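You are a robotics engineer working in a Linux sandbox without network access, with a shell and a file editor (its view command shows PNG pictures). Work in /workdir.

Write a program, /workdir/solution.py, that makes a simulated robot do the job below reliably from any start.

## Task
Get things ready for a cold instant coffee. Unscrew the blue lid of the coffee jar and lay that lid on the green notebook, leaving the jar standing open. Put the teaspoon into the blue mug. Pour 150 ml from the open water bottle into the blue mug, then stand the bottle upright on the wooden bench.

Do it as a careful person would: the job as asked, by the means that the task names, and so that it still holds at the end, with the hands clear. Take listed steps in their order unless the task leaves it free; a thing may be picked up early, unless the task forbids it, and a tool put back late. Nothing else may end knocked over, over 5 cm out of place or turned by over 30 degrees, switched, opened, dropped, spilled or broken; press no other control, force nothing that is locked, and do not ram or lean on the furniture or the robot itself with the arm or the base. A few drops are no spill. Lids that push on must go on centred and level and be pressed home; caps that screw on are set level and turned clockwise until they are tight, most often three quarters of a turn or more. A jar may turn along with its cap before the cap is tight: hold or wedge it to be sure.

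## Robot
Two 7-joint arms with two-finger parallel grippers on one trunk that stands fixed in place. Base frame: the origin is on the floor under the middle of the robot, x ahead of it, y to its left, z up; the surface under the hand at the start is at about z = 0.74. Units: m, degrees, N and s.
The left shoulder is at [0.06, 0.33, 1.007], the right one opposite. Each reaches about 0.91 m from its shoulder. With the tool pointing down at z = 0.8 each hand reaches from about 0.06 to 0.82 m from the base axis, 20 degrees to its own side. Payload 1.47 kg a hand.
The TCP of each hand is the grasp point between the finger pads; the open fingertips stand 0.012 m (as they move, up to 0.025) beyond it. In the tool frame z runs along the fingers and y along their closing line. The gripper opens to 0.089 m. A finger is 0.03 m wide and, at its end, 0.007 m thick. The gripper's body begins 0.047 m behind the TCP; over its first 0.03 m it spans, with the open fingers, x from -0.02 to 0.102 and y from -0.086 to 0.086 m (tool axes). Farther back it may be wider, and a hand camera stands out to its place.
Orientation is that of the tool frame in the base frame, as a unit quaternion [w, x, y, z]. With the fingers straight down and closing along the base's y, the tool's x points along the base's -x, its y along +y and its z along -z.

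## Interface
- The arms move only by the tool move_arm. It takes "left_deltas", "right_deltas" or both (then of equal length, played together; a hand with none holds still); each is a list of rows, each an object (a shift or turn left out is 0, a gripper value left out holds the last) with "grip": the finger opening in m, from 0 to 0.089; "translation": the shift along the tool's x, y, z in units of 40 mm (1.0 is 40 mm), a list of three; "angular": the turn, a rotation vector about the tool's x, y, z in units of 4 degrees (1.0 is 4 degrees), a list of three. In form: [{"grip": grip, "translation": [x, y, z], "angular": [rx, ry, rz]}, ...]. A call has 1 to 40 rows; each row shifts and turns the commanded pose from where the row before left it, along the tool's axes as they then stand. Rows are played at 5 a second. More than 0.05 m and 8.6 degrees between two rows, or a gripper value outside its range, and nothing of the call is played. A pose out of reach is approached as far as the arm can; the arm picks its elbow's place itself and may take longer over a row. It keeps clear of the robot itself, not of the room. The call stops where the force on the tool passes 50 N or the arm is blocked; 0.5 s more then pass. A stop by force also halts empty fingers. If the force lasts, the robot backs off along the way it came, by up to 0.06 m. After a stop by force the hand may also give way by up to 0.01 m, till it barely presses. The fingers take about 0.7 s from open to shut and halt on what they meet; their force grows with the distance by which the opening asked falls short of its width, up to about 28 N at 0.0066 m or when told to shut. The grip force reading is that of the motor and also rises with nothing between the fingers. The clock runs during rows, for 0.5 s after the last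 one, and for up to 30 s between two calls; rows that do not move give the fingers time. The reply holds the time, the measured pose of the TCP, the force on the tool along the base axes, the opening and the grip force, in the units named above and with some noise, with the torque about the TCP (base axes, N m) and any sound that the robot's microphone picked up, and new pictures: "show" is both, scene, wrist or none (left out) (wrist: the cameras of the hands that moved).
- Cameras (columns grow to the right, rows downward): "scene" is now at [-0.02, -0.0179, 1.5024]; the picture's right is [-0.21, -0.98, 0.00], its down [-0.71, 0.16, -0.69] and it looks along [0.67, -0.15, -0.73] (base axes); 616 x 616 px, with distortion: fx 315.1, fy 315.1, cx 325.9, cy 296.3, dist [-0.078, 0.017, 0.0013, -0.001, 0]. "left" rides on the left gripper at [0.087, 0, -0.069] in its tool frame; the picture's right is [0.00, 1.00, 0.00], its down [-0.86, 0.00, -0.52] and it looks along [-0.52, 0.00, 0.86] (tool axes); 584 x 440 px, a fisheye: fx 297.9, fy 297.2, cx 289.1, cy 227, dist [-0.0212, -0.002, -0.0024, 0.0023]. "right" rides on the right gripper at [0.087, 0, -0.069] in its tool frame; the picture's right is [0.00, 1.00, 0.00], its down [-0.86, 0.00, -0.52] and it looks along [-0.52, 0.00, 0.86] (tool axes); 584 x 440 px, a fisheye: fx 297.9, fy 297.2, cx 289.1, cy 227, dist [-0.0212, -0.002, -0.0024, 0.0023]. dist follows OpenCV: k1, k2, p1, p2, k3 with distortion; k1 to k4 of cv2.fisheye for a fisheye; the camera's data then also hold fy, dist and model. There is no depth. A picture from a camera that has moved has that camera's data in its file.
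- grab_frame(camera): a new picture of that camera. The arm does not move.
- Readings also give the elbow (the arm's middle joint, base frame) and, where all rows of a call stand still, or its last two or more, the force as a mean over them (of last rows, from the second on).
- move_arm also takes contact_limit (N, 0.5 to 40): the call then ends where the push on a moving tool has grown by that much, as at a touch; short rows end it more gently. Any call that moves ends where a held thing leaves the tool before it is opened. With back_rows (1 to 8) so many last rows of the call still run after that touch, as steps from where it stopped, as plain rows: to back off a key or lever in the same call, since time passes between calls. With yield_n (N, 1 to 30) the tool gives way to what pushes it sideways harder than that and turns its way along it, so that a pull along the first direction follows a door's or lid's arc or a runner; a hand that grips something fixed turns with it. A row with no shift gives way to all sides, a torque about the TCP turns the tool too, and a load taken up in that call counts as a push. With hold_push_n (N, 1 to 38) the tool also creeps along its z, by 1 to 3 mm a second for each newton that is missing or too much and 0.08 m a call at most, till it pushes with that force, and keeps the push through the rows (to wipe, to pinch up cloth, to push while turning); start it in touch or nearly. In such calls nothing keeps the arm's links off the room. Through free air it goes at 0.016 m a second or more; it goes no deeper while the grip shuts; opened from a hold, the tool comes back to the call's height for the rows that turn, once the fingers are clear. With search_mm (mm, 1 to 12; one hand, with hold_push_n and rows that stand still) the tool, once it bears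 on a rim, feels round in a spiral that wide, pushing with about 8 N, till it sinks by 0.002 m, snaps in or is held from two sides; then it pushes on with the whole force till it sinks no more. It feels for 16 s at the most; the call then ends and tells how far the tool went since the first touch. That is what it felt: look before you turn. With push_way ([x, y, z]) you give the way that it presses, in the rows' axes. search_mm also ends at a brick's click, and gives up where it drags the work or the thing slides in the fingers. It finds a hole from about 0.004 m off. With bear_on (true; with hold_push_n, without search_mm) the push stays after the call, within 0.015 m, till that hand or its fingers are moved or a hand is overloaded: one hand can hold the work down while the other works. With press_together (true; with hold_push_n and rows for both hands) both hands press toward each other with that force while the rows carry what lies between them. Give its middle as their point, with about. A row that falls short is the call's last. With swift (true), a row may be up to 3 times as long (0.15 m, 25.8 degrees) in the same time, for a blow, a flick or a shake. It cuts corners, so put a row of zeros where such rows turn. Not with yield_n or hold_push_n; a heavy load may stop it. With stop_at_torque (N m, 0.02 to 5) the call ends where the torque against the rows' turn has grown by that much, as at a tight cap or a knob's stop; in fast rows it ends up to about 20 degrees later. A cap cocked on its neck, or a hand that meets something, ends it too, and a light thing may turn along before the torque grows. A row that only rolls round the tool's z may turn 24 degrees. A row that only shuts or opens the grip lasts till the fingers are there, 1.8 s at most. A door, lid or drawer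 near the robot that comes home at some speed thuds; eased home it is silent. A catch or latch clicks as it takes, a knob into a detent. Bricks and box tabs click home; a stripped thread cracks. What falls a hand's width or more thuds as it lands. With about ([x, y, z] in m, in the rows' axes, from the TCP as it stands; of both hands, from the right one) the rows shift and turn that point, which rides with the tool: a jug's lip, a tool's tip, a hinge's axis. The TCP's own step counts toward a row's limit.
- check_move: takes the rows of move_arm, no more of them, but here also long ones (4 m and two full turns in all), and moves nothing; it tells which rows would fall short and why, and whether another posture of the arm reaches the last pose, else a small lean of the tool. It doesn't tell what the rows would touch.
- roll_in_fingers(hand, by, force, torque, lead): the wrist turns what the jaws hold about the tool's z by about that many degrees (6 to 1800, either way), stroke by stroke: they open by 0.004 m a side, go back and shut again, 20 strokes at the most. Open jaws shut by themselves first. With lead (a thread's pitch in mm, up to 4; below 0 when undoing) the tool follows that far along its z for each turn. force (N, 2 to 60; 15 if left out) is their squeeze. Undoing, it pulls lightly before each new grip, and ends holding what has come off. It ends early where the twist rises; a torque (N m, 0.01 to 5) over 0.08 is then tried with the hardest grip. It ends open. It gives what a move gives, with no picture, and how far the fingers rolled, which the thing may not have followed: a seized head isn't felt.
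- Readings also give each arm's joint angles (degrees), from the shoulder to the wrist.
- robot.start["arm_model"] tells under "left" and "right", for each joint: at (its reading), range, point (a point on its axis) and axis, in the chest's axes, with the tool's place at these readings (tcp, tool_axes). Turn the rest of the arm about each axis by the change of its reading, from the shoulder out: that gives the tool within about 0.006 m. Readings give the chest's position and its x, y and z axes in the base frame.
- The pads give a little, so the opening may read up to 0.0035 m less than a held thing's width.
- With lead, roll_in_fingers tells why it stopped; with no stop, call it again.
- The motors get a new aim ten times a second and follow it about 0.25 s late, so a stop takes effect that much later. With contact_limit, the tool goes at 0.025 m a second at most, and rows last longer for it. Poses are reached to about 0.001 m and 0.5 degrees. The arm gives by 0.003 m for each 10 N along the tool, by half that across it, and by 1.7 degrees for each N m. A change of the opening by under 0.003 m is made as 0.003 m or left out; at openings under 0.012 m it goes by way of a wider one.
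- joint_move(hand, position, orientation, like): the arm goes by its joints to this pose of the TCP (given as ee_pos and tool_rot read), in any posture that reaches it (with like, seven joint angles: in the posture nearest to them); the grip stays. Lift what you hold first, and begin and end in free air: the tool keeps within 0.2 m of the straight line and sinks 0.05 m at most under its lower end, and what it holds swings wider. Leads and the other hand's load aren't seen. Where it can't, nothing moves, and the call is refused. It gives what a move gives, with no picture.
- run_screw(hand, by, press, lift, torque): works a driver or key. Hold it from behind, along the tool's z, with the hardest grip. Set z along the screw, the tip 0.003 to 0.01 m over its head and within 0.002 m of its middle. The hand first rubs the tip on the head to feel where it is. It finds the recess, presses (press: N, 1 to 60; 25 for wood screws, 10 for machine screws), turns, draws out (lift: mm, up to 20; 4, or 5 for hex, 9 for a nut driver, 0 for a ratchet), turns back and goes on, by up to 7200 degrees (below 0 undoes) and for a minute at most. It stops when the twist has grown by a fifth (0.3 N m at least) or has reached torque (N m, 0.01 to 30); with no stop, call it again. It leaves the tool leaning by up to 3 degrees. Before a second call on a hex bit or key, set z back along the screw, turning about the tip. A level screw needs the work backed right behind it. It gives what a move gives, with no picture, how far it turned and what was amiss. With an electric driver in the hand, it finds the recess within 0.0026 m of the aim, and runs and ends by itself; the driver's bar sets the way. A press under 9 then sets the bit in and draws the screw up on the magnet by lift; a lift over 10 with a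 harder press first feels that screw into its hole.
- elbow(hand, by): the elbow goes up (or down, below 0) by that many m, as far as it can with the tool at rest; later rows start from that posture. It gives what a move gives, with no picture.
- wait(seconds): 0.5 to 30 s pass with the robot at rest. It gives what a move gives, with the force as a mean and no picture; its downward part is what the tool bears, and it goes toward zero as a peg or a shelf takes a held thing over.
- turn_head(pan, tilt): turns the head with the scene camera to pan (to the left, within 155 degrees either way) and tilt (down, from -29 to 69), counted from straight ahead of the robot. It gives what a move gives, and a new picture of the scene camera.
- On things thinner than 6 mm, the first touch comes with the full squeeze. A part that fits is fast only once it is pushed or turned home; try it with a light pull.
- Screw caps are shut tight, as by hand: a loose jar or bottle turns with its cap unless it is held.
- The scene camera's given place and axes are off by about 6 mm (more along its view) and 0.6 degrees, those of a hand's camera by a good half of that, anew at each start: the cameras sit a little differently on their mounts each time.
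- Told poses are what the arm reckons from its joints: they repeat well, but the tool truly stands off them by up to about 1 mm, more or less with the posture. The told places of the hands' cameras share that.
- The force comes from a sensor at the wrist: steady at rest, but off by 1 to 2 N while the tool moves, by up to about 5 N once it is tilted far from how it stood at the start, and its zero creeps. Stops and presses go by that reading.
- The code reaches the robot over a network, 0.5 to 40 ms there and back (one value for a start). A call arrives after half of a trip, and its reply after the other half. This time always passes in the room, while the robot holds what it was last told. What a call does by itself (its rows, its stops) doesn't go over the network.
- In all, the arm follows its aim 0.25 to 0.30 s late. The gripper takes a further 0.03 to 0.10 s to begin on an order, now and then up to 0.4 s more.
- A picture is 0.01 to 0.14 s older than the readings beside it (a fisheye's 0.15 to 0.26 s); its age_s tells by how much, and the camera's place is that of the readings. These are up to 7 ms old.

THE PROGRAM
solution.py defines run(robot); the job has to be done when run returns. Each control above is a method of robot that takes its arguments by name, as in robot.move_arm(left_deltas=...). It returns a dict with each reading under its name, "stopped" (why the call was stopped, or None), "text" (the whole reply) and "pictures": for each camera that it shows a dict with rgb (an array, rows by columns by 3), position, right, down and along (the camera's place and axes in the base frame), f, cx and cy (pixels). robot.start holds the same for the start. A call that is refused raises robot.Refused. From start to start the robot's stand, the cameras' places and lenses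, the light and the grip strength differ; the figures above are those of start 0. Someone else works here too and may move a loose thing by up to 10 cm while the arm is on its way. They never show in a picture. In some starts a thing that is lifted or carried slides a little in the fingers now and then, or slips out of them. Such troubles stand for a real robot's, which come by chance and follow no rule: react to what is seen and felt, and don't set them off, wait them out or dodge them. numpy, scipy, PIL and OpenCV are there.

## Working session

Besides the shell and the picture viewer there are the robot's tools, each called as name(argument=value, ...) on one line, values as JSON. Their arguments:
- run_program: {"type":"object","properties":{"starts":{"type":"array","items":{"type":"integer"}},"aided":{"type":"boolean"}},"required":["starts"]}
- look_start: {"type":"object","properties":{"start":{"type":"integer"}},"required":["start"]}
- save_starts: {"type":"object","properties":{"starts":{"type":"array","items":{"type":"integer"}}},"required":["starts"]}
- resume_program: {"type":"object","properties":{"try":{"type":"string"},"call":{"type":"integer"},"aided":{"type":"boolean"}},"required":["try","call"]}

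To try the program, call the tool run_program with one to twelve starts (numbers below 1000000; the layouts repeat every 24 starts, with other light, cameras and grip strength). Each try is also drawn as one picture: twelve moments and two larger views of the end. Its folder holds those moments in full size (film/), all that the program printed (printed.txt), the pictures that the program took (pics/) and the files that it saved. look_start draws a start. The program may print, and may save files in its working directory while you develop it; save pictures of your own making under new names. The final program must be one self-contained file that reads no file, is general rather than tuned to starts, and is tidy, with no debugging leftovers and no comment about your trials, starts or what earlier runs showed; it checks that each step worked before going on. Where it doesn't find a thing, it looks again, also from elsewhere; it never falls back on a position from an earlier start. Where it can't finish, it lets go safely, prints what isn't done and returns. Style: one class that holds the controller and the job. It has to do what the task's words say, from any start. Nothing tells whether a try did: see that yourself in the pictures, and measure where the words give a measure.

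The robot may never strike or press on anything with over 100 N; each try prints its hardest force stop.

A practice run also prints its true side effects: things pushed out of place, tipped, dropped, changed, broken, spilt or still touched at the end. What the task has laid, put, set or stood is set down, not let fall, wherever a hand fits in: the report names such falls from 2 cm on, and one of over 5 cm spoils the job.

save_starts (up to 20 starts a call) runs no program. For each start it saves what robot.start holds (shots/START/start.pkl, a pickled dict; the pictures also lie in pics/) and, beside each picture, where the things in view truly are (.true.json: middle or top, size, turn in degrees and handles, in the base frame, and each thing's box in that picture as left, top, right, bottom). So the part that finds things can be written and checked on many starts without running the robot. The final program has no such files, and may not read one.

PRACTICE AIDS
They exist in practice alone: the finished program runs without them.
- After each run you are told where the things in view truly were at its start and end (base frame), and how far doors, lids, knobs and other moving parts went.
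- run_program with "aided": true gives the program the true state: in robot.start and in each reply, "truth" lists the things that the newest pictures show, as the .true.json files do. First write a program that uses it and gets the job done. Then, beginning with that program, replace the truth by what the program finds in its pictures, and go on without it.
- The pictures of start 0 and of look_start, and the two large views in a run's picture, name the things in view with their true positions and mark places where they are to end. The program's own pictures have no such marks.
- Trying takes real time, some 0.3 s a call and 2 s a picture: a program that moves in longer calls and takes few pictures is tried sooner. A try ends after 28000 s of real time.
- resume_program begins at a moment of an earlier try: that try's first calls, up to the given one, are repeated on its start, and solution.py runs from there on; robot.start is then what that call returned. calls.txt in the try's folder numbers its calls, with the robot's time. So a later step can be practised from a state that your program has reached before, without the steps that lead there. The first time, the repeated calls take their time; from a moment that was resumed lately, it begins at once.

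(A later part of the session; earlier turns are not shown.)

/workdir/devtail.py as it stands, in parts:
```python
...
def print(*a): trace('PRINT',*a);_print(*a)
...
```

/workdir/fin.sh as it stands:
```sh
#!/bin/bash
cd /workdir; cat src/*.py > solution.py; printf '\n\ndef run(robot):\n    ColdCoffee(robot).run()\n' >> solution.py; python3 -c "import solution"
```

```bash
cd /workdir; ./fin.sh; cmp solution.py solution_029.py && echo restored; cat pv.py; ls runs/029_start61/pics | sed -n 1,140p | tr '\n' ' '
```

```text
restored
# pv.py run cols scale call[l|r]...
from off import *
run=glob.glob('runs/'+sys.argv[1]+'*')[0];S=module();c,sts=replay(run,S);ims=[];sc=float(sys.argv[3]);cols=int(sys.argv[2])
for a in sys.argv[4:]:
    h={'l':'left','r':'right'}[a[-1]];st=[s for s in sts if s['n']>=int(a[:-1]) and h in s['pictures']][0]
    im=cv2.resize((255*(st['pictures'][h]['rgb']/255.)**0.65).astype(np.uint8)[...,::-1],None,fx=sc,fy=sc,interpolation=cv2.INTER_AREA).copy()
    cv2.putText(im,'%d%s'%(st['n'],h[0]),(3,14),0,0.5,(0,255,255),1);ims.append(im)
while len(ims)%cols:ims.append(0*ims[0])
cv2.imwrite('v/a.png',np.vstack([np.hstack(ims[i:i+cols]) for i in range(0,len(ims),cols)]))
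000_left.json 000_left.png 000_right.json 000_right.png 000_scene.json 000_scene.png 002_left.json 002_left.png 002_right.json 002_right.png 005_left.json 005_left.png 005_right.json 005_right.png 007_left.json 007_left.png 007_right.json 007_right.png 023_left.json 023_left.png 023_right.json 023_right.png 033_left.json 033_left.png 033_right.json 033_right.png 035_left.json 035_left.png 035_right.json 035_right.png 038_left.json 038_left.png 038_right.json 038_right.png 040_left.json 040_left.png 040_right.json 040_right.png 043_left.json 043_left.png 043_right.json 043_right.png 045_left.json 045_left.png 045_right.json 045_right.png 065_right.json 065_right.png 067_right.json 067_right.png 069_right.json 069_right.png 072_right.json 072_right.png 074_right.json 074_right.png 083_right.json 083_right.png 090_left.json 090_left.png 090_right.json 090_right.png 096_left.json 096_left.png 099_left.json 099_left.png 101_left.json 101_left.png 109_left.json 109_left.png 109_right.json 109_right.png 114_left.json 114_left.png 114_right.json 114_right.png 126_left.json 126_left.png 135_left.json 135_left.png 135_right.json 135_right.png 141_left.json 141_left.png 143_left.json 143_left.png 145_left.json 145_left.png 147_left.json 147_left.png 169_left.json 169_left.png 169_right.json 169_right.png 171_left.json 171_left.png 171_right.json 171_right.png 173_left.json 173_left.png 173_right.json 173_right.png 175_left.json 175_left.png 175_right.json 175_right.png 185_right.json 185_right.png 188_right.json 188_right.png 196_left.json 196_left.png 196_right.json 196_right.png 203_left.json 203_left.png 203_right.json 203_right.png 206_left.json 206_left.png 206_right.json 206_right.png 208_left.json 208_left.png 208_right.json 208_right.png 210_left.json 210_left.png 210_right.json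 210_right.png 212_left.json 212_left.png 212_right.json 212_right.png 215_right.json 215_right.png 221_left.json 221_left.png 225_right.json 225_right.png 
```

```bash
cd /workdir; python3 - <<'P'
import glob,json,cv2,numpy as np,os
def meta(f): return json.load(open(f[:-4]+'.json'))
def load(f,label):
    im=(255*(cv2.imread(f)/255.)**0.7).astype(np.uint8); return im
ims=[]
for s in range(60,72):
    fs=sorted(glob.glob(f'runs/029_start{s}/pics/*_left.png'))
    pick=None
    for f in fs:
        m=meta(f); p=np.array(m['position']); a=np.array(m['along'])
        if abs(a[2]+np.sin(np.radians(53)))<0.012 and abs(p[2]-(0.825+0.28*np.sin(np.radians(53))))<0.006: pick=f
    im=load(pick,s)[227-75:227+75,289-75:289+75]; im=cv2.resize(im,None,fx=2,fy=2,interpolation=cv2.INTER_CUBIC)
    cv2.putText(im,f'{s}: '+open(f'runs/029_start{s}/printed.txt').read().split()[-2]+' ml',(4,16),0,0.55,(0,255,255),1);ims.append(im)
cv2.imwrite('v/mugs029.png',np.vstack([np.hstack(ims[i:i+4]) for i in (0,4,8)]))
for s in (61,63,69):
    print(s,[ (os.path.basename(f)[:5],np.round(meta(f)['position'],2).tolist()) for f in sorted(glob.glob(f'runs/029_start{s}/pics/*.png')) if 'scene' not in f and meta(f)['position'][2]<1.0 and 75<int(os.path.basename(f)[:3])<200 and meta(f)['position'][1]>0.03])
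P
```

```text
[ WARN:0@0.044] global loadsave.cpp:275 findDecoder imread_(''): can't open/read file: check file path/integrity
Traceback (most recent call last):
  File "<stdin>", line 12, in <module>
  File "<stdin>", line 4, in load
TypeError: unsupported operand type(s) for /: 'NoneType' and 'float'
```

View /workdir/v/mugs029.png

```text
The path /workdir/v/mugs029.png does not exist. Please provide a valid path.
```

```bash
cd /workdir; python3 - <<'P'
import glob,json,cv2,numpy as np,os,sys
sys.path.insert(0,'.')
def meta(f): return json.load(open(f[:-4]+'.json'))
for f in sorted(glob.glob('runs/029_start60/pics/*_left.png'))[-14:]:
    m=meta(f);print(f[-12:],np.round(m['position'],3),np.round(m['along'],3))
P
```

```text
219_left.png [0.61  0.141 1.107] [-0.167 -0.459 -0.873]
221_left.png [0.61  0.141 1.107] [-0.167 -0.459 -0.873]
224_left.png [0.609 0.141 1.107] [-0.167 -0.459 -0.873]
226_left.png [0.61  0.141 1.107] [-0.167 -0.459 -0.873]
234_left.png [ 0.253 -0.06   1.048] [ 0.293 -0.422 -0.858]
241_left.png [ 0.253 -0.06   1.048] [ 0.293 -0.422 -0.858]
244_left.png [ 0.253 -0.061  1.048] [ 0.293 -0.422 -0.858]
247_left.png [ 0.253 -0.06   1.048] [ 0.293 -0.422 -0.858]
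254_left.png [ 0.253 -0.06   1.048] [ 0.293 -0.422 -0.858]
260_left.png [ 0.253 -0.06   1.048] [ 0.293 -0.422 -0.858]
267_left.png [ 0.253 -0.06   1.048] [ 0.293 -0.422 -0.858]
273_left.png [ 0.253 -0.06   1.048] [ 0.293 -0.422 -0.858]
288_left.png [0.608 0.138 1.106] [-0.167 -0.452 -0.876]
296_left.png [0.283 0.26  1.148] [ 0.52   0.001 -0.854]
```

```bash
cd /workdir; cat > mugs.py <<'P'
import glob,json,cv2,numpy as np,os,sys
def meta(f): return json.load(open(f[:-4]+'.json'))
ims=[]
for d in sorted(glob.glob(f'runs/{sys.argv[1]}_*')):
    pick=[f for f in sorted(glob.glob(d+'/pics/*_left.png')) if abs(meta(f)['position'][2]-1.048)<0.004 and meta(f)['along'][0]>0.1][-1]
    im=(255*(cv2.imread(pick)/255.)**0.7).astype(np.uint8)[195-70:195+80,289-75:289+75]; im=cv2.resize(im,None,fx=2,fy=2,interpolation=cv2.INTER_CUBIC)
    cv2.putText(im,d.split('start')[1]+': '+open(d+'/printed.txt').read().split()[-2]+' ml',(4,16),0,0.55,(0,255,255),1);ims.append(im)
while len(ims)%4:ims.append(0*ims[0])
cv2.imwrite('v/mugs.png',np.vstack([np.hstack(ims[i:i+4]) for i in range(0,len(ims),4)]))
P
python3 mugs.py 029; python3 - <<'P'
import glob,json,numpy as np,os
def meta(f): return json.load(open(f[:-4]+'.json'))
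for s in (61,63,69):
    print(s,[ (os.path.basename(f)[:5],np.round(meta(f)['position'],2).tolist()) for f in sorted(glob.glob(f'runs/029_start{s}/pics/*.png')) if 'scene' not in f and meta(f)['position'][2]<1.02 and 85<int(os.path.basename(f)[:3])<230 and meta(f)['position'][1]>0.03])
P
```

```text
61 [('096_l', [0.33, 0.26, 1.0]), ('099_l', [0.33, 0.26, 0.96]), ('101_l', [0.33, 0.26, 0.92]), ('126_l', [0.35, 0.41, 0.98]), ('141_l', [0.35, 0.33, 1.0]), ('143_l', [0.35, 0.34, 0.96]), ('145_l', [0.36, 0.33, 0.92]), ('147_l', [0.35, 0.33, 0.89])]
63 [('095_l', [0.33, 0.26, 1.0]), ('098_l', [0.33, 0.26, 0.96]), ('100_l', [0.33, 0.26, 0.92]), ('125_l', [0.26, 0.38, 0.98]), ('140_l', [0.26, 0.29, 1.0]), ('142_l', [0.26, 0.3, 0.96]), ('144_l', [0.26, 0.29, 0.92]), ('146_l', [0.26, 0.29, 0.89])]
69 [('096_l', [0.33, 0.21, 1.0]), ('099_l', [0.33, 0.21, 0.96]), ('101_l', [0.33, 0.21, 0.92]), ('103_l', [0.33, 0.21, 0.89]), ('149_l', [0.36, 0.26, 1.0]), ('151_l', [0.36, 0.26, 0.96]), ('154_l', [0.36, 0.26, 0.92]), ('156_l', [0.36, 0.26, 0.89]), ('189_l', [0.3, 0.32, 1.0]), ('191_l', [0.3, 0.32, 0.96]), ('193_l', [0.3, 0.32, 0.92]), ('195_l', [0.3, 0.32, 0.89])]
```

View /workdir/v/mugs.png

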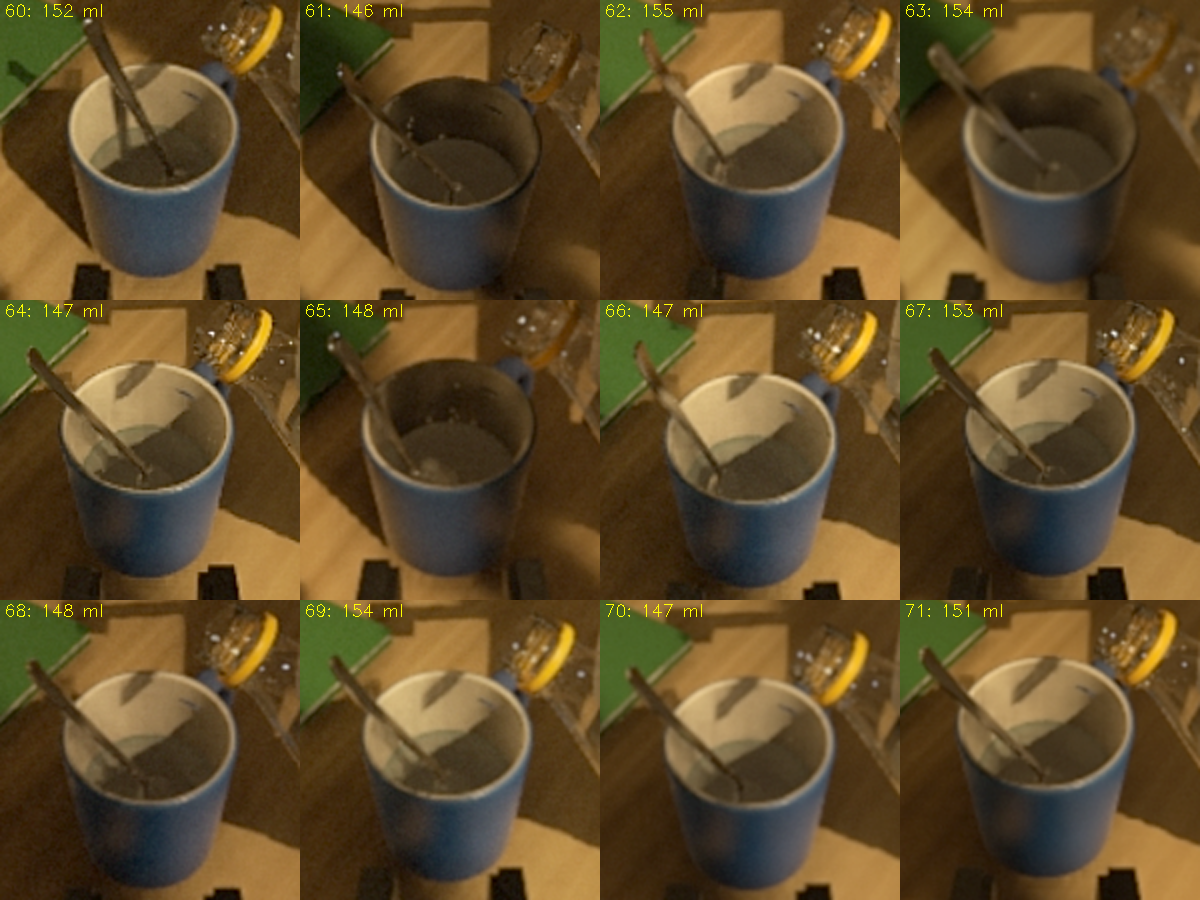

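run_program(starts=[2400,31417,48122,96003,120028,240005,360030,480007,600032,720009,840034,960011])

```text
start 2400: the program ran to its end; ended at 654 s after 297 calls; force stops 0; side effects: none; picture: runs/032_start2400/film.png
truly, at the start (base frame, m): coffee jar middle [0.34, -0.03, 0.821], turned -90.0 degrees; teaspoon middle [0.33, 0.15, 0.747], turned -90.0 degrees; mug middle [0.35, -0.218, 0.787], turned -90.0 degrees; water bottle middle [0.54, -0.05, 0.846], turned -90.0 degrees; work bench top [0.735, 0.17, 0.74], turned -90.0 degrees; lid middle [0.34, -0.03, 0.893], turned -90.0 degrees; half-built keyboard middle [0.525, 0.24, 0.75], turned -87.0 degrees; letter keycap middle [0.521, 0.311, 0.768], turned -90.0 degrees; letter keycap middle [0.52, 0.33, 0.768], turned -90.0 degrees; letter keycap middle [0.54, 0.317, 0.768], turned -90.0 degrees; letter keycap middle [0.539, 0.336, 0.768], turned -90.0 degrees; letter keycap middle [0.519, 0.349, 0.768], turned -90.0 degrees; letter keycap middle [0.538, 0.355, 0.768], turned -90.0 degrees; red key switch middle [0.648, 0.153, 0.749], turned -85.0 degrees; red key switch middle [0.642, 0.185, 0.749], turned -96.0 degrees
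truly, at the end (base frame, m): coffee jar middle [0.34, -0.03, 0.821], turned -86.0 degrees; teaspoon middle [0.367, -0.197, 0.809], turned -154.0 degrees; mug middle [0.35, -0.218, 0.787], turned -90.0 degrees; water bottle middle [0.541, -0.048, 0.846], turned -90.0 degrees; work bench top [0.735, 0.17, 0.74], turned -90.0 degrees; letter keycap middle [0.521, 0.311, 0.768], turned -90.0 degrees; letter keycap middle [0.52, 0.33, 0.768], turned -90.0 degrees; letter keycap middle [0.519, 0.349, 0.768], turned -90.0 degrees; letter keycap middle [0.54, 0.317, 0.768], turned -90.0 degrees; letter keycap middle [0.539, 0.336, 0.768], turned -90.0 degrees; letter keycap middle [0.538, 0.355, 0.768], turned -90.0 degrees; half-built keyboard middle [0.525, 0.24, 0.75], turned -87.0 degrees; lid middle [0.579, -0.231, 0.767], turned -80.0 degrees; notebook middle [0.58, -0.23, 0.747], turned -90.0 degrees; stubby screwdriver middle [0.495, 0.46, 0.756], turned -55.0 degrees; letter keycap middle [0.634, 0.294, 0.749], turned -78.0 degrees
truly, parts that move: alt key socket slides from 0 (shut) to 0 (open) mm: -0 at the start, -0 to -0 on the way, -0 at the end; fn key socket slides from 0 (shut) to 0 (open) mm: -0 at the start, -0 to -0 on the way, -0 at the end; ctrl key socket slides from 0 (shut) to 0 (open) mm: -0 at the start, -0 to -0 on the way, -0 at the end; comma key socket slides from 0 (shut) to 0 (open) mm: -0 at the start, -0 to -0 on the way, -0 at the end; dot key socket slides from 0 (shut) to 0 (open) mm: -0 at the start, -0 to -0 on the way, -0 at the end; slash key socket slides from 0 (shut) to 0 (open) mm: -0 at the start, -0 to -0 on the way, -0 at the end; left key socket slides from 0 (shut) to 0 (open) mm: -0 at the start, -0 to -0 on the way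, -0 at the end; letter l key socket slides from 0 (shut) to 0 (open) mm: -0 at the start, -0 to -0 on the way, -0 at the end
Trying again: the spoon has slipped out of the fingers.
Trying again: the spoon has slipped out of the fingers.
Done; the mug holds about 149 ml.

start 31417: the program ran to its end; ended at 547 s after 216 calls; force stops 0; side effects: none; picture: runs/032_start31417/film.png
truly, at the start (base frame, m): coffee jar middle [0.34, 0.07, 0.821], turned -90.0 degrees; teaspoon middle [0.33, 0.25, 0.747], turned -90.0 degrees; mug middle [0.35, -0.118, 0.787], turned -90.0 degrees; water bottle middle [0.54, 0.05, 0.846], turned -90.0 degrees; work bench top [0.735, 0.27, 0.74], turned -90.0 degrees; lid middle [0.34, 0.07, 0.893], turned -90.0 degrees; notebook middle [0.58, -0.13, 0.747], turned -90.0 degrees
truly, at the end (base frame, m): coffee jar middle [0.341, 0.071, 0.821], turned -85.0 degrees; teaspoon middle [0.367, -0.095, 0.809], turned -161.0 degrees; mug middle [0.35, -0.118, 0.787], turned -90.0 degrees; water bottle middle [0.54, 0.049, 0.846], turned -89.0 degrees; work bench top [0.735, 0.27, 0.74], turned -90.0 degrees; half-built keyboard middle [0.525, 0.34, 0.75], turned -87.0 degrees; letter keycap middle [0.521, 0.411, 0.768], turned -90.0 degrees; letter keycap middle [0.52, 0.43, 0.768], turned -90.0 degrees; letter keycap middle [0.54, 0.417, 0.768], turned -90.0 degrees; lid middle [0.578, -0.133, 0.767], turned -80.0 degrees; letter keycap middle [0.519, 0.449, 0.768], turned -90.0 degrees; letter keycap middle [0.539, 0.436, 0.768], turned -90.0 degrees; letter keycap middle [0.538, 0.455, 0.768], turned -90.0 degrees; notebook middle [0.58, -0.13, 0.747], turned -90.0 degrees; red key switch middle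 [0.642, 0.285, 0.749], turned -96.0 degrees; red key switch middle [0.638, 0.319, 0.749], turned -118.0 degrees
truly, parts that move: right key socket slides from 0 (shut) to 0 (open) mm: -0 at the start, -0 to -0 on the way, -0 at the end; down key socket slides from 0 (shut) to 0 (open) mm: -0 at the start, -0 to -0 on the way, -0 at the end; left key socket slides from 0 (shut) to 0 (open) mm: -0 at the start, -0 to -0 on the way, -0 at the end; ctrl key socket slides from 0 (shut) to 0 (open) mm: -0 at the start, -0 to -0 on the way, -0 at the end; end key socket slides from 0 (shut) to 0 (open) mm: -0 at the start, -0 to -0 on the way, -0 at the end; up key socket slides from 0 (shut) to 0 (open) mm: -0 at the start, -0 to -0 on the way, -0 at the end; shift key socket slides from 0 (shut) to 0 (open) mm: -0 at the start, -0 to -0 on the way, -0 at the end; fn key socket slides from 0 (shut) to 0 (open) mm: -0 at the start, -0 to -0 on the way, -0 at the end
Done; the mug holds about 149 ml.

start 48122: the program ran to its end; ended at 519 s after 209 calls; force stops 0; side effects: none; picture: runs/032_start48122/film.png
truly, at the start (base frame, m): coffee jar middle [0.34, 0.02, 0.821], turned -90.0 degrees; teaspoon middle [0.33, 0.2, 0.747], turned -90.0 degrees; mug middle [0.35, -0.168, 0.787], turned -90.0 degrees; water bottle middle [0.54, 0.0, 0.846], turned -90.0 degrees; work bench top [0.735, 0.22, 0.74], turned -90.0 degrees; lid middle [0.34, 0.02, 0.893], turned -90.0 degrees; left key socket middle [0.493, 0.184, 0.747], slid to -0.0 (shut 0.0, open 0.0); right key socket middle [0.495, 0.146, 0.747], slid to -0.0 (shut 0.0, open 0.0); ctrl key socket middle [0.492, 0.203, 0.747], slid to -0.0 (shut 0.0, open 0.0); fn key socket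 middle [0.491, 0.222, 0.747], slid to -0.0 (shut 0.0, open 0.0); alt key socket middle [0.49, 0.24, 0.747], slid to -0.0 (shut 0.0, open 0.0); half-built keyboard middle [0.525, 0.29, 0.75], turned -87.0 degrees; letter keycap middle [0.521, 0.361, 0.768], turned -90.0 degrees; letter keycap middle [0.54, 0.367, 0.768], turned -90.0 degrees; letter keycap middle [0.52, 0.38, 0.768], turned -90.0 degrees; red key switch middle [0.648, 0.203, 0.749], turned -85.0 degrees
truly, at the end (base frame, m): coffee jar middle [0.338, 0.019, 0.821], turned -85.0 degrees; teaspoon middle [0.366, -0.144, 0.808], turned -161.0 degrees; mug middle [0.35, -0.168, 0.787], turned -90.0 degrees; water bottle middle [0.54, 0.0, 0.846], turned -90.0 degrees; work bench top [0.735, 0.22, 0.74], turned -90.0 degrees; letter keycap middle [0.521, 0.361, 0.768], turned -90.0 degrees; letter keycap middle [0.52, 0.38, 0.768], turned -90.0 degrees; half-built keyboard middle [0.525, 0.29, 0.75], turned -87.0 degrees; letter keycap middle [0.54, 0.367, 0.768], turned -90.0 degrees; letter keycap middle [0.519, 0.399, 0.768], turned -90.0 degrees; letter keycap middle [0.539, 0.386, 0.768], turned -90.0 degrees; lid middle [0.578, -0.184, 0.767], turned -78.0 degrees; letter keycap middle [0.538, 0.405, 0.768], turned -90.0 degrees; notebook middle [0.58, -0.179, 0.747], turned -90.0 degrees; red key switch middle [0.638, 0.269, 0.749], turned -118.0 degrees; red key switch middle [0.642, 0.235, 0.749], turned -96.0 degrees
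truly, parts that move: left key socket slides from 0 (shut) to 0 (open) mm: -0 at the start, -0 to -0 on the way, -0 at the end; right key socket slides from 0 (shut) to 0 (open) mm: -0 at the start, -0 to -0 on the way, -0 at the end; ctrl key socket slides from 0 (shut) to 0 (open) mm: -0 at the start, -0 to -0 on the way, -0 at the end; fn key socket slides from 0 (shut) to 0 (open) mm: -0 at the start, -0 to -0 on the way, -0 at the end; alt key socket slides from 0 (shut) to 0 (open) mm: -0 at the start, -0 to -0 on the way, -0 at the end; down key socket slides from 0 (shut) to 0 (open) mm: -0 at the start, -0 to -0 on the way, -0 at the end; shift key socket slides from 0 (shut) to 0 (open) mm: -0 at the start, -0 to -0 on the way, -0 at the end; slash key socket slides from 0 (shut) to 0 (open) mm: -0 at the start, -0 to -0 on the way, -0 at the end
Done; the mug holds about 150 ml.

start 96003: the program ran to its end; ended at 504 s after 204 calls; force stops 0; side effects: none; picture: runs/032_start96003/film.png
truly, at the start (base frame, m): coffee jar middle [0.34, -0.03, 0.821], turned -90.0 degrees; teaspoon middle [0.33, 0.15, 0.747], turned -90.0 degrees; mug middle [0.35, -0.218, 0.787], turned -90.0 degrees; water bottle middle [0.54, -0.05, 0.846], turned -90.0 degrees; work bench top [0.735, 0.17, 0.74], turned -90.0 degrees; lid middle [0.34, -0.03, 0.893], turned -90.0 degrees; half-built keyboard middle [0.525, 0.24, 0.75], turned -87.0 degrees; letter keycap middle [0.521, 0.311, 0.768], turned -90.0 degrees; letter keycap middle [0.52, 0.33, 0.768], turned -90.0 degrees; letter keycap middle [0.54, 0.317, 0.768], turned -90.0 degrees; letter keycap middle [0.519, 0.349, 0.768], turned -90.0 degrees; letter keycap middle [0.539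, 0.336, 0.768], turned -90.0 degrees
truly, at the end (base frame, m): coffee jar middle [0.339, -0.03, 0.821], turned -86.0 degrees; teaspoon middle [0.367, -0.195, 0.809], turned -161.0 degrees; mug middle [0.35, -0.218, 0.787], turned -90.0 degrees; water bottle middle [0.54, -0.047, 0.846], turned -90.0 degrees; work bench top [0.735, 0.17, 0.74], turned -90.0 degrees; letter keycap middle [0.521, 0.311, 0.768], turned -90.0 degrees; letter keycap middle [0.52, 0.33, 0.768], turned -90.0 degrees; letter keycap middle [0.519, 0.349, 0.768], turned -90.0 degrees; letter keycap middle [0.54, 0.317, 0.768], turned -90.0 degrees; letter keycap middle [0.539, 0.336, 0.768], turned -90.0 degrees; letter keycap middle [0.538, 0.355, 0.768], turned -90.0 degrees; half-built keyboard middle [0.525, 0.24, 0.75], turned -87.0 degrees; lid middle [0.579, -0.231, 0.767], turned -80.0 degrees; notebook middle [0.58, -0.23, 0.747], turned -90.0 degrees; stubby screwdriver middle [0.495, 0.46, 0.756], turned -55.0 degrees; letter keycap middle [0.634, 0.293, 0.749], turned -78.0 degrees
truly, parts that move: alt key socket slides from 0 (shut) to 0 (open) mm: -0 at the start, -0 to -0 on the way, -0 at the end; fn key socket slides from 0 (shut) to 0 (open) mm: -0 at the start, -0 to -0 on the way, -0 at the end; comma key socket slides from 0 (shut) to 0 (open) mm: -0 at the start, -0 to -0 on the way, -0 at the end; ctrl key socket slides from 0 (shut) to 0 (open) mm: -0 at the start, -0 to -0 on the way, -0 at the end; dot key socket slides from 0 (shut) to 0 (open) mm: -0 at the start, -0 to -0 on the way, -0 at the end; slash key socket slides from 0 (shut) to 0 (open) mm: -0 at the start, -0 to -0 on the way, -0 at the end; left key socket slides from 0 (shut) to 0 (open) mm: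 -0 at the start, -0 to -0 on the way, -0 at the end; letter l key socket slides from 0 (shut) to 0 (open) mm: -0 at the start, -0 to -0 on the way, -0 at the end
Done; the mug holds about 147 ml.

start 120028: the program ran to its end; ended at 314 s after 485 calls; force stops 0; side effects: none; picture: runs/032_start120028/film.png
truly, at the start (base frame, m): coffee jar middle [0.34, 0.07, 0.821], turned -90.0 degrees; teaspoon middle [0.33, 0.25, 0.747], turned -90.0 degrees; mug middle [0.35, -0.118, 0.787], turned -90.0 degrees; water bottle middle [0.54, 0.05, 0.846], turned -90.0 degrees; work bench top [0.735, 0.27, 0.74], turned -90.0 degrees; lid middle [0.34, 0.07, 0.893], turned -90.0 degrees; notebook middle [0.58, -0.13, 0.747], turned -90.0 degrees; half-built keyboard middle [0.525, 0.34, 0.75], turned -87.0 degrees
truly, at the end (base frame, m): coffee jar middle [0.339, 0.07, 0.821], turned -90.0 degrees; teaspoon middle [0.33, 0.25, 0.747], turned -90.0 degrees; mug middle [0.35, -0.118, 0.787], turned -90.0 degrees; water bottle middle [0.54, 0.05, 0.846], turned -90.0 degrees; work bench top [0.735, 0.27, 0.74], turned -90.0 degrees; half-built keyboard middle [0.525, 0.34, 0.75], turned -87.0 degrees; letter keycap middle [0.521, 0.411, 0.768], turned -90.0 degrees; letter keycap middle [0.52, 0.43, 0.768], turned -90.0 degrees; letter keycap middle [0.54, 0.417, 0.768], turned -90.0 degrees; letter keycap middle [0.519, 0.449, 0.768], turned -90.0 degrees; lid middle [0.58, -0.131, 0.767], turned -78.0 degrees; letter keycap middle [0.539, 0.436, 0.768], turned -90.0 degrees; letter keycap middle [0.538, 0.455, 0.768], turned -90.0 degrees; notebook middle [0.58, -0.13, 0.747], turned -90.0 degrees; red key switch middle [0.642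, 0.285, 0.749], turned -96.0 degrees; red key switch middle [0.638, 0.319, 0.749], turned -118.0 degrees
truly, parts that move: right key socket slides from 0 (shut) to 0 (open) mm: -0 at the start, -0 to -0 on the way, -0 at the end; down key socket slides from 0 (shut) to 0 (open) mm: -0 at the start, -0 to -0 on the way, -0 at the end; left key socket slides from 0 (shut) to 0 (open) mm: -0 at the start, -0 to -0 on the way, -0 at the end; ctrl key socket slides from 0 (shut) to 0 (open) mm: -0 at the start, -0 to -0 on the way, -0 at the end; end key socket slides from 0 (shut) to 0 (open) mm: -0 at the start, -0 to -0 on the way, -0 at the end; up key socket slides from 0 (shut) to 0 (open) mm: -0 at the start, -0 to -0 on the way, -0 at the end; fn key socket slides from 0 (shut) to 0 (open) mm: -0 at the start, -0 to -0 on the way, -0 at the end; slash key socket slides from 0 (shut) to 0 (open) mm: -0 at the start, -0 to -0 on the way, -0 at the end
Trying again: the right hand has no clear way.
Trying again: the right hand has no clear way.
Trying again: the right hand has no clear way.
Trying again: the right hand has no clear way.
Trying again: the right hand has no clear way.
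Trying again: the right hand has no clear way.
Trying again: the right hand has no clear way.
Giving up: the right hand has no clear way. Not done: putting the spoon into the mug, pouring the water, standing the bottle on the bench, a last look at the lid.

start 240005: the program ran to its end; ended at 572 s after 235 calls; force stops 0; side effects: none; picture: runs/032_start240005/film.png
truly, at the start (base frame, m): coffee jar middle [0.34, 0.02, 0.821], turned -90.0 degrees; teaspoon middle [0.33, 0.2, 0.747], turned -90.0 degrees; mug middle [0.35, -0.168, 0.787], turned -90.0 degrees; water bottle middle [0.54, 0.0, 0.846], turned -90.0 degrees; work bench top [0.735, 0.22, 0.74], turned -90.0 degrees; lid middle [0.34, 0.02, 0.893], turned -90.0 degrees; notebook middle [0.58, -0.18, 0.747], turned -90.0 degrees
truly, at the end (base frame, m): coffee jar middle [0.34, 0.019, 0.821], turned -86.0 degrees; teaspoon middle [0.368, -0.145, 0.809], turned -161.0 degrees; mug middle [0.35, -0.168, 0.787], turned -90.0 degrees; water bottle middle [0.54, 0.005, 0.846], turned -104.0 degrees; work bench top [0.735, 0.22, 0.74], turned -90.0 degrees; letter keycap middle [0.521, 0.361, 0.768], turned -90.0 degrees; letter keycap middle [0.52, 0.38, 0.768], turned -90.0 degrees; half-built keyboard middle [0.525, 0.29, 0.75], turned -87.0 degrees; letter keycap middle [0.54, 0.367, 0.768], turned -90.0 degrees; letter keycap middle [0.519, 0.399, 0.768], turned -90.0 degrees; letter keycap middle [0.539, 0.386, 0.768], turned -90.0 degrees; lid middle [0.579, -0.183, 0.767], turned -80.0 degrees; letter keycap middle [0.538, 0.405, 0.768], turned -90.0 degrees; notebook middle [0.58, -0.18, 0.747], turned -90.0 degrees; red key switch middle [0.638, 0.269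, 0.749], turned -118.0 degrees; red key switch middle [0.642, 0.235, 0.749], turned -96.0 degrees
truly, parts that move: ctrl key socket slides from 0 (shut) to 0 (open) mm: -0 at the start, -0 to -0 on the way, -0 at the end; fn key socket slides from 0 (shut) to 0 (open) mm: -0 at the start, -0 to -0 on the way, -0 at the end; left key socket slides from 0 (shut) to 0 (open) mm: -0 at the start, -0 to -0 on the way, -0 at the end; alt key socket slides from 0 (shut) to 0 (open) mm: -0 at the start, -0 to -0 on the way, -0 at the end; down key socket slides from 0 (shut) to 0 (open) mm: -0 at the start, -0 to -0 on the way, -0 at the end; shift key socket slides from 0 (shut) to 0 (open) mm: -0 at the start, -0 to -0 on the way, -0 at the end; slash key socket slides from 0 (shut) to 0 (open) mm: -0 at the start, -0 to -0 on the way, -0 at the end; right key socket slides from 0 (shut) to 0 (open) mm: -0 at the start, -0 to -0 on the way, -0 at the end
Trying again: the bottle does not sit well in the fingers.
Done; the mug holds about 148 ml.

start 360030: the program ran to its end; ended at 518 s after 209 calls; force stops 0; side effects: none; picture: runs/032_start360030/film.png
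truly, at the start (base frame, m): coffee jar middle [0.34, -0.03, 0.821], turned -90.0 degrees; teaspoon middle [0.33, 0.15, 0.747], turned -90.0 degrees; mug middle [0.35, -0.218, 0.787], turned -90.0 degrees; water bottle middle [0.54, -0.05, 0.846], turned -90.0 degrees; work bench top [0.735, 0.17, 0.74], turned -90.0 degrees; lid middle [0.34, -0.03, 0.893], turned -90.0 degrees
truly, at the end (base frame, m): coffee jar middle [0.34, -0.03, 0.821], turned -86.0 degrees; teaspoon middle [0.368, -0.194, 0.809], turned -162.0 degrees; mug middle [0.35, -0.218, 0.787], turned -90.0 degrees; water bottle middle [0.542, -0.049, 0.846], turned -91.0 degrees; work bench top [0.735, 0.17, 0.74], turned -90.0 degrees; letter keycap middle [0.521, 0.311, 0.768], turned -90.0 degrees; letter keycap middle [0.52, 0.33, 0.768], turned -90.0 degrees; letter keycap middle [0.519, 0.349, 0.768], turned -90.0 degrees; letter keycap middle [0.54, 0.317, 0.768], turned -90.0 degrees; letter keycap middle [0.539, 0.336, 0.768], turned -90.0 degrees; letter keycap middle [0.538, 0.355, 0.768], turned -90.0 degrees; half-built keyboard middle [0.525, 0.24, 0.75], turned -87.0 degrees; lid middle [0.58, -0.235, 0.767], turned -78.0 degrees; notebook middle [0.58, -0.23, 0.747], turned -90.0 degrees; stubby screwdriver middle [0.495, 0.46, 0.756], turned -55.0 degrees; letter keycap middle [0.634, 0.293, 0.749], turned -78.0 degrees
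truly, parts that move: alt key socket slides from 0 (shut) to 0 (open) mm: -0 at the start, -0 to -0 on the way, -0 at the end; fn key socket slides from 0 (shut) to 0 (open) mm: -0 at the start, -0 to -0 on the way, -0 at the end; ctrl key socket slides from 0 (shut) to 0 (open) mm: -0 at the start, -0 to -0 on the way, -0 at the end; comma key socket slides from 0 (shut) to 0 (open) mm: -0 at the start, -0 to -0 on the way, -0 at the end; dot key socket slides from 0 (shut) to 0 (open) mm: -0 at the start, -0 to -0 on the way, -0 at the end; slash key socket slides from 0 (shut) to 0 (open) mm: -0 at the start, -0 to -0 on the way, -0 at the end; left key socket slides from 0 (shut) to 0 (open) mm: -0 at the start, -0 to -0 on the way, -0 at the end; letter l key socket slides from 0 (shut) to 0 (open) mm: -0 at the start, -0 to -0 on the way, -0 at the end
Done; the mug holds about 153 ml.

start 480007: the program ran to its end; ended at 567 s after 221 calls; force stops 0; side effects: none; picture: runs/032_start480007/film.png
truly, at the start (base frame, m): coffee jar middle [0.34, 0.07, 0.821], turned -90.0 degrees; teaspoon middle [0.33, 0.25, 0.747], turned -90.0 degrees; mug middle [0.35, -0.118, 0.787], turned -90.0 degrees; water bottle middle [0.54, 0.05, 0.846], turned -90.0 degrees; work bench top [0.735, 0.27, 0.74], turned -90.0 degrees; lid middle [0.34, 0.07, 0.893], turned -90.0 degrees; half-built keyboard middle [0.525, 0.34, 0.75], turned -87.0 degrees; letter keycap middle [0.521, 0.411, 0.768], turned -90.0 degrees; letter keycap middle [0.52, 0.43, 0.768], turned -90.0 degrees; letter keycap middle [0.54, 0.417, 0.768], turned -90.0 degrees; letter keycap middle [0.539, 0.436, 0.768], turned -90.0 degrees; letter keycap middle [0.519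, 0.449, 0.768], turned -90.0 degrees; letter keycap middle [0.538, 0.455, 0.768], turned -90.0 degrees; red key switch middle [0.642, 0.285, 0.749], turned -96.0 degrees; red key switch middle [0.648, 0.253, 0.749], turned -85.0 degrees; red key switch middle [0.638, 0.319, 0.749], turned -118.0 degrees
truly, at the end (base frame, m): coffee jar middle [0.34, 0.071, 0.821], turned -85.0 degrees; teaspoon middle [0.366, -0.096, 0.808], turned -161.0 degrees; mug middle [0.35, -0.118, 0.787], turned -90.0 degrees; water bottle middle [0.54, 0.051, 0.846], turned -78.0 degrees; work bench top [0.735, 0.27, 0.74], turned -90.0 degrees; half-built keyboard middle [0.525, 0.34, 0.75], turned -87.0 degrees; letter keycap middle [0.521, 0.411, 0.768], turned -90.0 degrees; letter keycap middle [0.52, 0.43, 0.768], turned -90.0 degrees; letter keycap middle [0.54, 0.417, 0.768], turned -90.0 degrees; lid middle [0.578, -0.131, 0.767], turned -78.0 degrees; letter keycap middle [0.519, 0.449, 0.768], turned -90.0 degrees; letter keycap middle [0.539, 0.436, 0.768], turned -90.0 degrees; letter keycap middle [0.538, 0.455, 0.768], turned -90.0 degrees; notebook middle [0.58, -0.13, 0.747], turned -90.0 degrees; red key switch middle [0.642, 0.285, 0.749], turned -96.0 degrees; red key switch middle [0.638, 0.319, 0.749], turned -118.0 degrees
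truly, parts that move: right key socket slides from 0 (shut) to 0 (open) mm: -0 at the start, -0 to -0 on the way, -0 at the end; down key socket slides from 0 (shut) to 0 (open) mm: -0 at the start, -0 to -0 on the way, -0 at the end; left key socket slides from 0 (shut) to 0 (open) mm: -0 at the start, -0 to -0 on the way, -0 at the end; ctrl key socket slides from 0 (shut) to 0 (open) mm: -0 at the start, -0 to -0 on the way, -0 at the end; end key socket slides from 0 (shut) to 0 (open) mm: -0 at the start, -0 to -0 on the way, -0 at the end; shift key socket slides from 0 (shut) to 0 (open) mm: -0 at the start, -0 to -0 on the way, -0 at the end; fn key socket slides from 0 (shut) to 0 (open) mm: -0 at the start, -0 to -0 on the way, -0 at the end; page down key socket slides from 0 (shut) to 0 (open) mm: -0 at the start, -0 to -0 on the way, -0 at the end
Done; the mug holds about 151 ml.

start 600032: the program ran to its end; ended at 516 s after 209 calls; force stops 0; side effects: none; picture: runs/032_start600032/film.png
truly, at the start (base frame, m): coffee jar middle [0.34, 0.02, 0.821], turned -90.0 degrees; teaspoon middle [0.33, 0.2, 0.747], turned -90.0 degrees; mug middle [0.35, -0.168, 0.787], turned -90.0 degrees; water bottle middle [0.54, 0.0, 0.846], turned -90.0 degrees; work bench top [0.735, 0.22, 0.74], turned -90.0 degrees; lid middle [0.34, 0.02, 0.893], turned -90.0 degrees; notebook middle [0.58, -0.18, 0.747], turned -90.0 degrees
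truly, at the end (base frame, m): coffee jar middle [0.339, 0.019, 0.821], turned -85.0 degrees; teaspoon middle [0.367, -0.146, 0.808], turned -161.0 degrees; mug middle [0.35, -0.168, 0.787], turned -90.0 degrees; water bottle middle [0.54, 0.002, 0.846], turned -90.0 degrees; work bench top [0.735, 0.22, 0.74], turned -90.0 degrees; letter keycap middle [0.521, 0.361, 0.768], turned -90.0 degrees; letter keycap middle [0.52, 0.38, 0.768], turned -90.0 degrees; half-built keyboard middle [0.525, 0.29, 0.75], turned -87.0 degrees; letter keycap middle [0.54, 0.367, 0.768], turned -90.0 degrees; letter keycap middle [0.519, 0.399, 0.768], turned -90.0 degrees; letter keycap middle [0.539, 0.386, 0.768], turned -90.0 degrees; lid middle [0.579, -0.184, 0.767], turned -80.0 degrees; letter keycap middle [0.538, 0.405, 0.768], turned -90.0 degrees; notebook middle [0.58, -0.18, 0.747], turned -90.0 degrees; red key switch middle [0.638, 0.269, 0.749], turned -118.0 degrees; red key switch middle [0.642, 0.235, 0.749], turned -96.0 degrees
truly, parts that move: ctrl key socket slides from 0 (shut) to 0 (open) mm: -0 at the start, -0 to -0 on the way, -0 at the end; fn key socket slides from 0 (shut) to 0 (open) mm: -0 at the start, -0 to -0 on the way, -0 at the end; left key socket slides from 0 (shut) to 0 (open) mm: -0 at the start, -0 to -0 on the way, -0 at the end; alt key socket slides from 0 (shut) to 0 (open) mm: -0 at the start, -0 to -0 on the way, -0 at the end; down key socket slides from 0 (shut) to 0 (open) mm: -0 at the start, -0 to -0 on the way, -0 at the end; slash key socket slides from 0 (shut) to 0 (open) mm: -0 at the start, -0 to -0 on the way, -0 at the end; shift key socket slides from 0 (shut) to 0 (open) mm: -0 at the start, -0 to -0 on the way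, -0 at the end; right key socket slides from 0 (shut) to 0 (open) mm: -0 at the start, -0 to -0 on the way, -0 at the end
Done; the mug holds about 155 ml.

start 720009: the program ran to its end; ended at 505 s after 203 calls; force stops 0; side effects: none; picture: runs/032_start720009/film.png
truly, at the start (base frame, m): coffee jar middle [0.34, -0.03, 0.821], turned -90.0 degrees; teaspoon middle [0.33, 0.15, 0.747], turned -90.0 degrees; mug middle [0.35, -0.218, 0.787], turned -90.0 degrees; water bottle middle [0.54, -0.05, 0.846], turned -90.0 degrees; work bench top [0.735, 0.17, 0.74], turned -90.0 degrees; lid middle [0.34, -0.03, 0.893], turned -90.0 degrees; half-built keyboard middle [0.525, 0.24, 0.75], turned -87.0 degrees; letter keycap middle [0.521, 0.311, 0.768], turned -90.0 degrees; letter keycap middle [0.52, 0.33, 0.768], turned -90.0 degrees; letter keycap middle [0.54, 0.317, 0.768], turned -90.0 degrees; letter keycap middle [0.519, 0.349, 0.768], turned -90.0 degrees; letter keycap middle [0.539, 0.336, 0.768], turned -90.0 degrees; letter keycap middle [0.538, 0.355, 0.768], turned -90.0 degrees; red key switch middle [0.642, 0.185, 0.749], turned -96.0 degrees; red key switch middle [0.648, 0.153, 0.749], turned -85.0 degrees; red key switch middle [0.638, 0.219, 0.749], turned -118.0 degrees
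truly, at the end (base frame, m): coffee jar middle [0.339, -0.03, 0.821], turned -86.0 degrees; teaspoon middle [0.366, -0.196, 0.808], turned -160.0 degrees; mug middle [0.35, -0.218, 0.787], turned -90.0 degrees; water bottle middle [0.54, -0.05, 0.846], turned -90.0 degrees; work bench top [0.735, 0.17, 0.74], turned -90.0 degrees; letter keycap middle [0.521, 0.311, 0.768], turned -90.0 degrees; letter keycap middle [0.52, 0.33, 0.768], turned -90.0 degrees; letter keycap middle [0.519, 0.349, 0.768], turned -90.0 degrees; letter keycap middle [0.54, 0.317, 0.768], turned -90.0 degrees; letter keycap middle [0.539, 0.336, 0.768], turned -90.0 degrees; letter keycap middle [0.538, 0.355, 0.768], turned -90.0 degrees; half-built keyboard middle [0.525, 0.24, 0.75], turned -87.0 degrees; lid middle [0.579, -0.232, 0.767], turned -80.0 degrees; notebook middle [0.58, -0.23, 0.747], turned -90.0 degrees; stubby screwdriver middle [0.495, 0.46, 0.756], turned -55.0 degrees; letter keycap middle [0.634, 0.293, 0.749], turned -78.0 degrees
truly, parts that move: alt key socket slides from 0 (shut) to 0 (open) mm: -0 at the start, -0 to -0 on the way, -0 at the end; fn key socket slides from 0 (shut) to 0 (open) mm: -0 at the start, -0 to -0 on the way, -0 at the end; ctrl key socket slides from 0 (shut) to 0 (open) mm: -0 at the start, -0 to -0 on the way, -0 at the end; comma key socket slides from 0 (shut) to 0 (open) mm: -0 at the start, -0 to -0 on the way, -0 at the end; dot key socket slides from 0 (shut) to 0 (open) mm: -0 at the start, -0 to -0 on the way, -0 at the end; slash key socket slides from 0 (shut) to 0 (open) mm: -0 at the start, -0 to -0 on the way, -0 at the end; left key socket slides from 0 (shut) to 0 (open) mm: -0 at the start, -0 to -0 on the way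, -0 at the end; shift key socket slides from 0 (shut) to 0 (open) mm: -0 at the start, -0 to -0 on the way, -0 at the end
Done; the mug holds about 147 ml.

start 840034: the program ran to its end; ended at 619 s after 267 calls; force stops 0; side effects: none; picture: runs/032_start840034/film.png
truly, at the start (base frame, m): coffee jar middle [0.34, 0.07, 0.821], turned -90.0 degrees; teaspoon middle [0.33, 0.25, 0.747], turned -90.0 degrees; mug middle [0.35, -0.118, 0.787], turned -90.0 degrees; water bottle middle [0.54, 0.05, 0.846], turned -90.0 degrees; work bench top [0.735, 0.27, 0.74], turned -90.0 degrees; lid middle [0.34, 0.07, 0.893], turned -90.0 degrees; half-built keyboard middle [0.525, 0.34, 0.75], turned -87.0 degrees; letter keycap middle [0.521, 0.411, 0.768], turned -90.0 degrees; letter keycap middle [0.52, 0.43, 0.768], turned -90.0 degrees; letter keycap middle [0.54, 0.417, 0.768], turned -90.0 degrees; letter keycap middle [0.539, 0.436, 0.768], turned -90.0 degrees; letter keycap middle [0.519, 0.449, 0.768], turned -90.0 degrees; letter keycap middle [0.538, 0.455, 0.768], turned -90.0 degrees; red key switch middle [0.642, 0.285, 0.749], turned -96.0 degrees; red key switch middle [0.648, 0.253, 0.749], turned -85.0 degrees; red key switch middle [0.638, 0.319, 0.749], turned -118.0 degrees
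truly, at the end (base frame, m): coffee jar middle [0.34, 0.07, 0.821], turned -86.0 degrees; teaspoon middle [0.368, -0.097, 0.809], turned -156.0 degrees; mug middle [0.35, -0.118, 0.787], turned -90.0 degrees; water bottle middle [0.541, 0.049, 0.846], turned -90.0 degrees; work bench top [0.735, 0.27, 0.74], turned -90.0 degrees; half-built keyboard middle [0.525, 0.34, 0.75], turned -87.0 degrees; letter keycap middle [0.521, 0.411, 0.768], turned -90.0 degrees; letter keycap middle [0.52, 0.43, 0.768], turned -90.0 degrees; letter keycap middle [0.54, 0.417, 0.768], turned -90.0 degrees; lid middle [0.58, -0.132, 0.767], turned -80.0 degrees; letter keycap middle [0.519, 0.449, 0.768], turned -90.0 degrees; letter keycap middle [0.539, 0.436, 0.768], turned -90.0 degrees; letter keycap middle [0.538, 0.455, 0.768], turned -90.0 degrees; notebook middle [0.58, -0.13, 0.747], turned -90.0 degrees; red key switch middle [0.642, 0.285, 0.749], turned -96.0 degrees; red key switch middle [0.638, 0.319, 0.749], turned -118.0 degrees
truly, parts that move: right key socket slides from 0 (shut) to 0 (open) mm: -0 at the start, -0 to -0 on the way, -0 at the end; down key socket slides from 0 (shut) to 0 (open) mm: -0 at the start, -0 to -0 on the way, -0 at the end; left key socket slides from 0 (shut) to 0 (open) mm: -0 at the start, -0 to -0 on the way, -0 at the end; ctrl key socket slides from 0 (shut) to 0 (open) mm: -0 at the start, -0 to -0 on the way, -0 at the end; end key socket slides from 0 (shut) to 0 (open) mm: -0 at the start, -0 to -0 on the way, -0 at the end; up key socket slides from 0 (shut) to 0 (open) mm: -0 at the start, -0 to -0 on the way, -0 at the end; shift key socket slides from 0 (shut) to 0 (open) mm: -0 at the start, -0 to -0 on the way,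 -0 at the end; fn key socket slides from 0 (shut) to 0 (open) mm: -0 at the start, -0 to -0 on the way, -0 at the end
Trying again: the spoon is not where it was.
Done; the mug holds about 160 ml.

start 960011: the program ran to its end; ended at 591 s after 249 calls; force stops 0; side effects: none; picture: runs/032_start960011/film.png
truly, at the start (base frame, m): coffee jar middle [0.34, 0.02, 0.821], turned -90.0 degrees; teaspoon middle [0.33, 0.2, 0.747], turned -90.0 degrees; mug middle [0.35, -0.168, 0.787], turned -90.0 degrees; water bottle middle [0.54, 0.0, 0.846], turned -90.0 degrees; work bench top [0.735, 0.22, 0.74], turned -90.0 degrees; lid middle [0.34, 0.02, 0.893], turned -90.0 degrees; notebook middle [0.58, -0.18, 0.747], turned -90.0 degrees
truly, at the end (base frame, m): coffee jar middle [0.339, 0.021, 0.821], turned -88.0 degrees; teaspoon middle [0.366, -0.144, 0.808], turned -166.0 degrees; mug middle [0.35, -0.168, 0.787], turned -90.0 degrees; water bottle middle [0.542, 0.0, 0.846], turned -91.0 degrees; work bench top [0.735, 0.22, 0.74], turned -90.0 degrees; letter keycap middle [0.521, 0.361, 0.768], turned -90.0 degrees; letter keycap middle [0.52, 0.38, 0.768], turned -90.0 degrees; half-built keyboard middle [0.525, 0.29, 0.75], turned -87.0 degrees; letter keycap middle [0.54, 0.367, 0.768], turned -90.0 degrees; letter keycap middle [0.519, 0.399, 0.768], turned -90.0 degrees; letter keycap middle [0.539, 0.386, 0.768], turned -90.0 degrees; lid middle [0.578, -0.184, 0.767], turned -80.0 degrees; letter keycap middle [0.538, 0.405, 0.768], turned -90.0 degrees; notebook middle [0.58, -0.18, 0.747], turned -90.0 degrees; red key switch middle [0.638, 0.269, 0.749], turned -118.0 degrees; red key switch middle [0.642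, 0.235, 0.749], turned -96.0 degrees
truly, parts that move: ctrl key socket slides from 0 (shut) to 0 (open) mm: -0 at the start, -0 to -0 on the way, -0 at the end; fn key socket slides from 0 (shut) to 0 (open) mm: -0 at the start, -0 to -0 on the way, -0 at the end; left key socket slides from 0 (shut) to 0 (open) mm: -0 at the start, -0 to -0 on the way, -0 at the end; alt key socket slides from 0 (shut) to 0 (open) mm: -0 at the start, -0 to -0 on the way, -0 at the end; down key socket slides from 0 (shut) to 0 (open) mm: -0 at the start, -0 to -0 on the way, -0 at the end; slash key socket slides from 0 (shut) to 0 (open) mm: -0 at the start, -0 to -0 on the way, -0 at the end; shift key socket slides from 0 (shut) to 0 (open) mm: -0 at the start, -0 to -0 on the way, -0 at the end; right key socket slides from 0 (shut) to 0 (open) mm: -0 at the start, -0 to -0 on the way, -0 at the end
Trying again: the spoon is not where it was.
Done; the mug holds about 150 ml.
```

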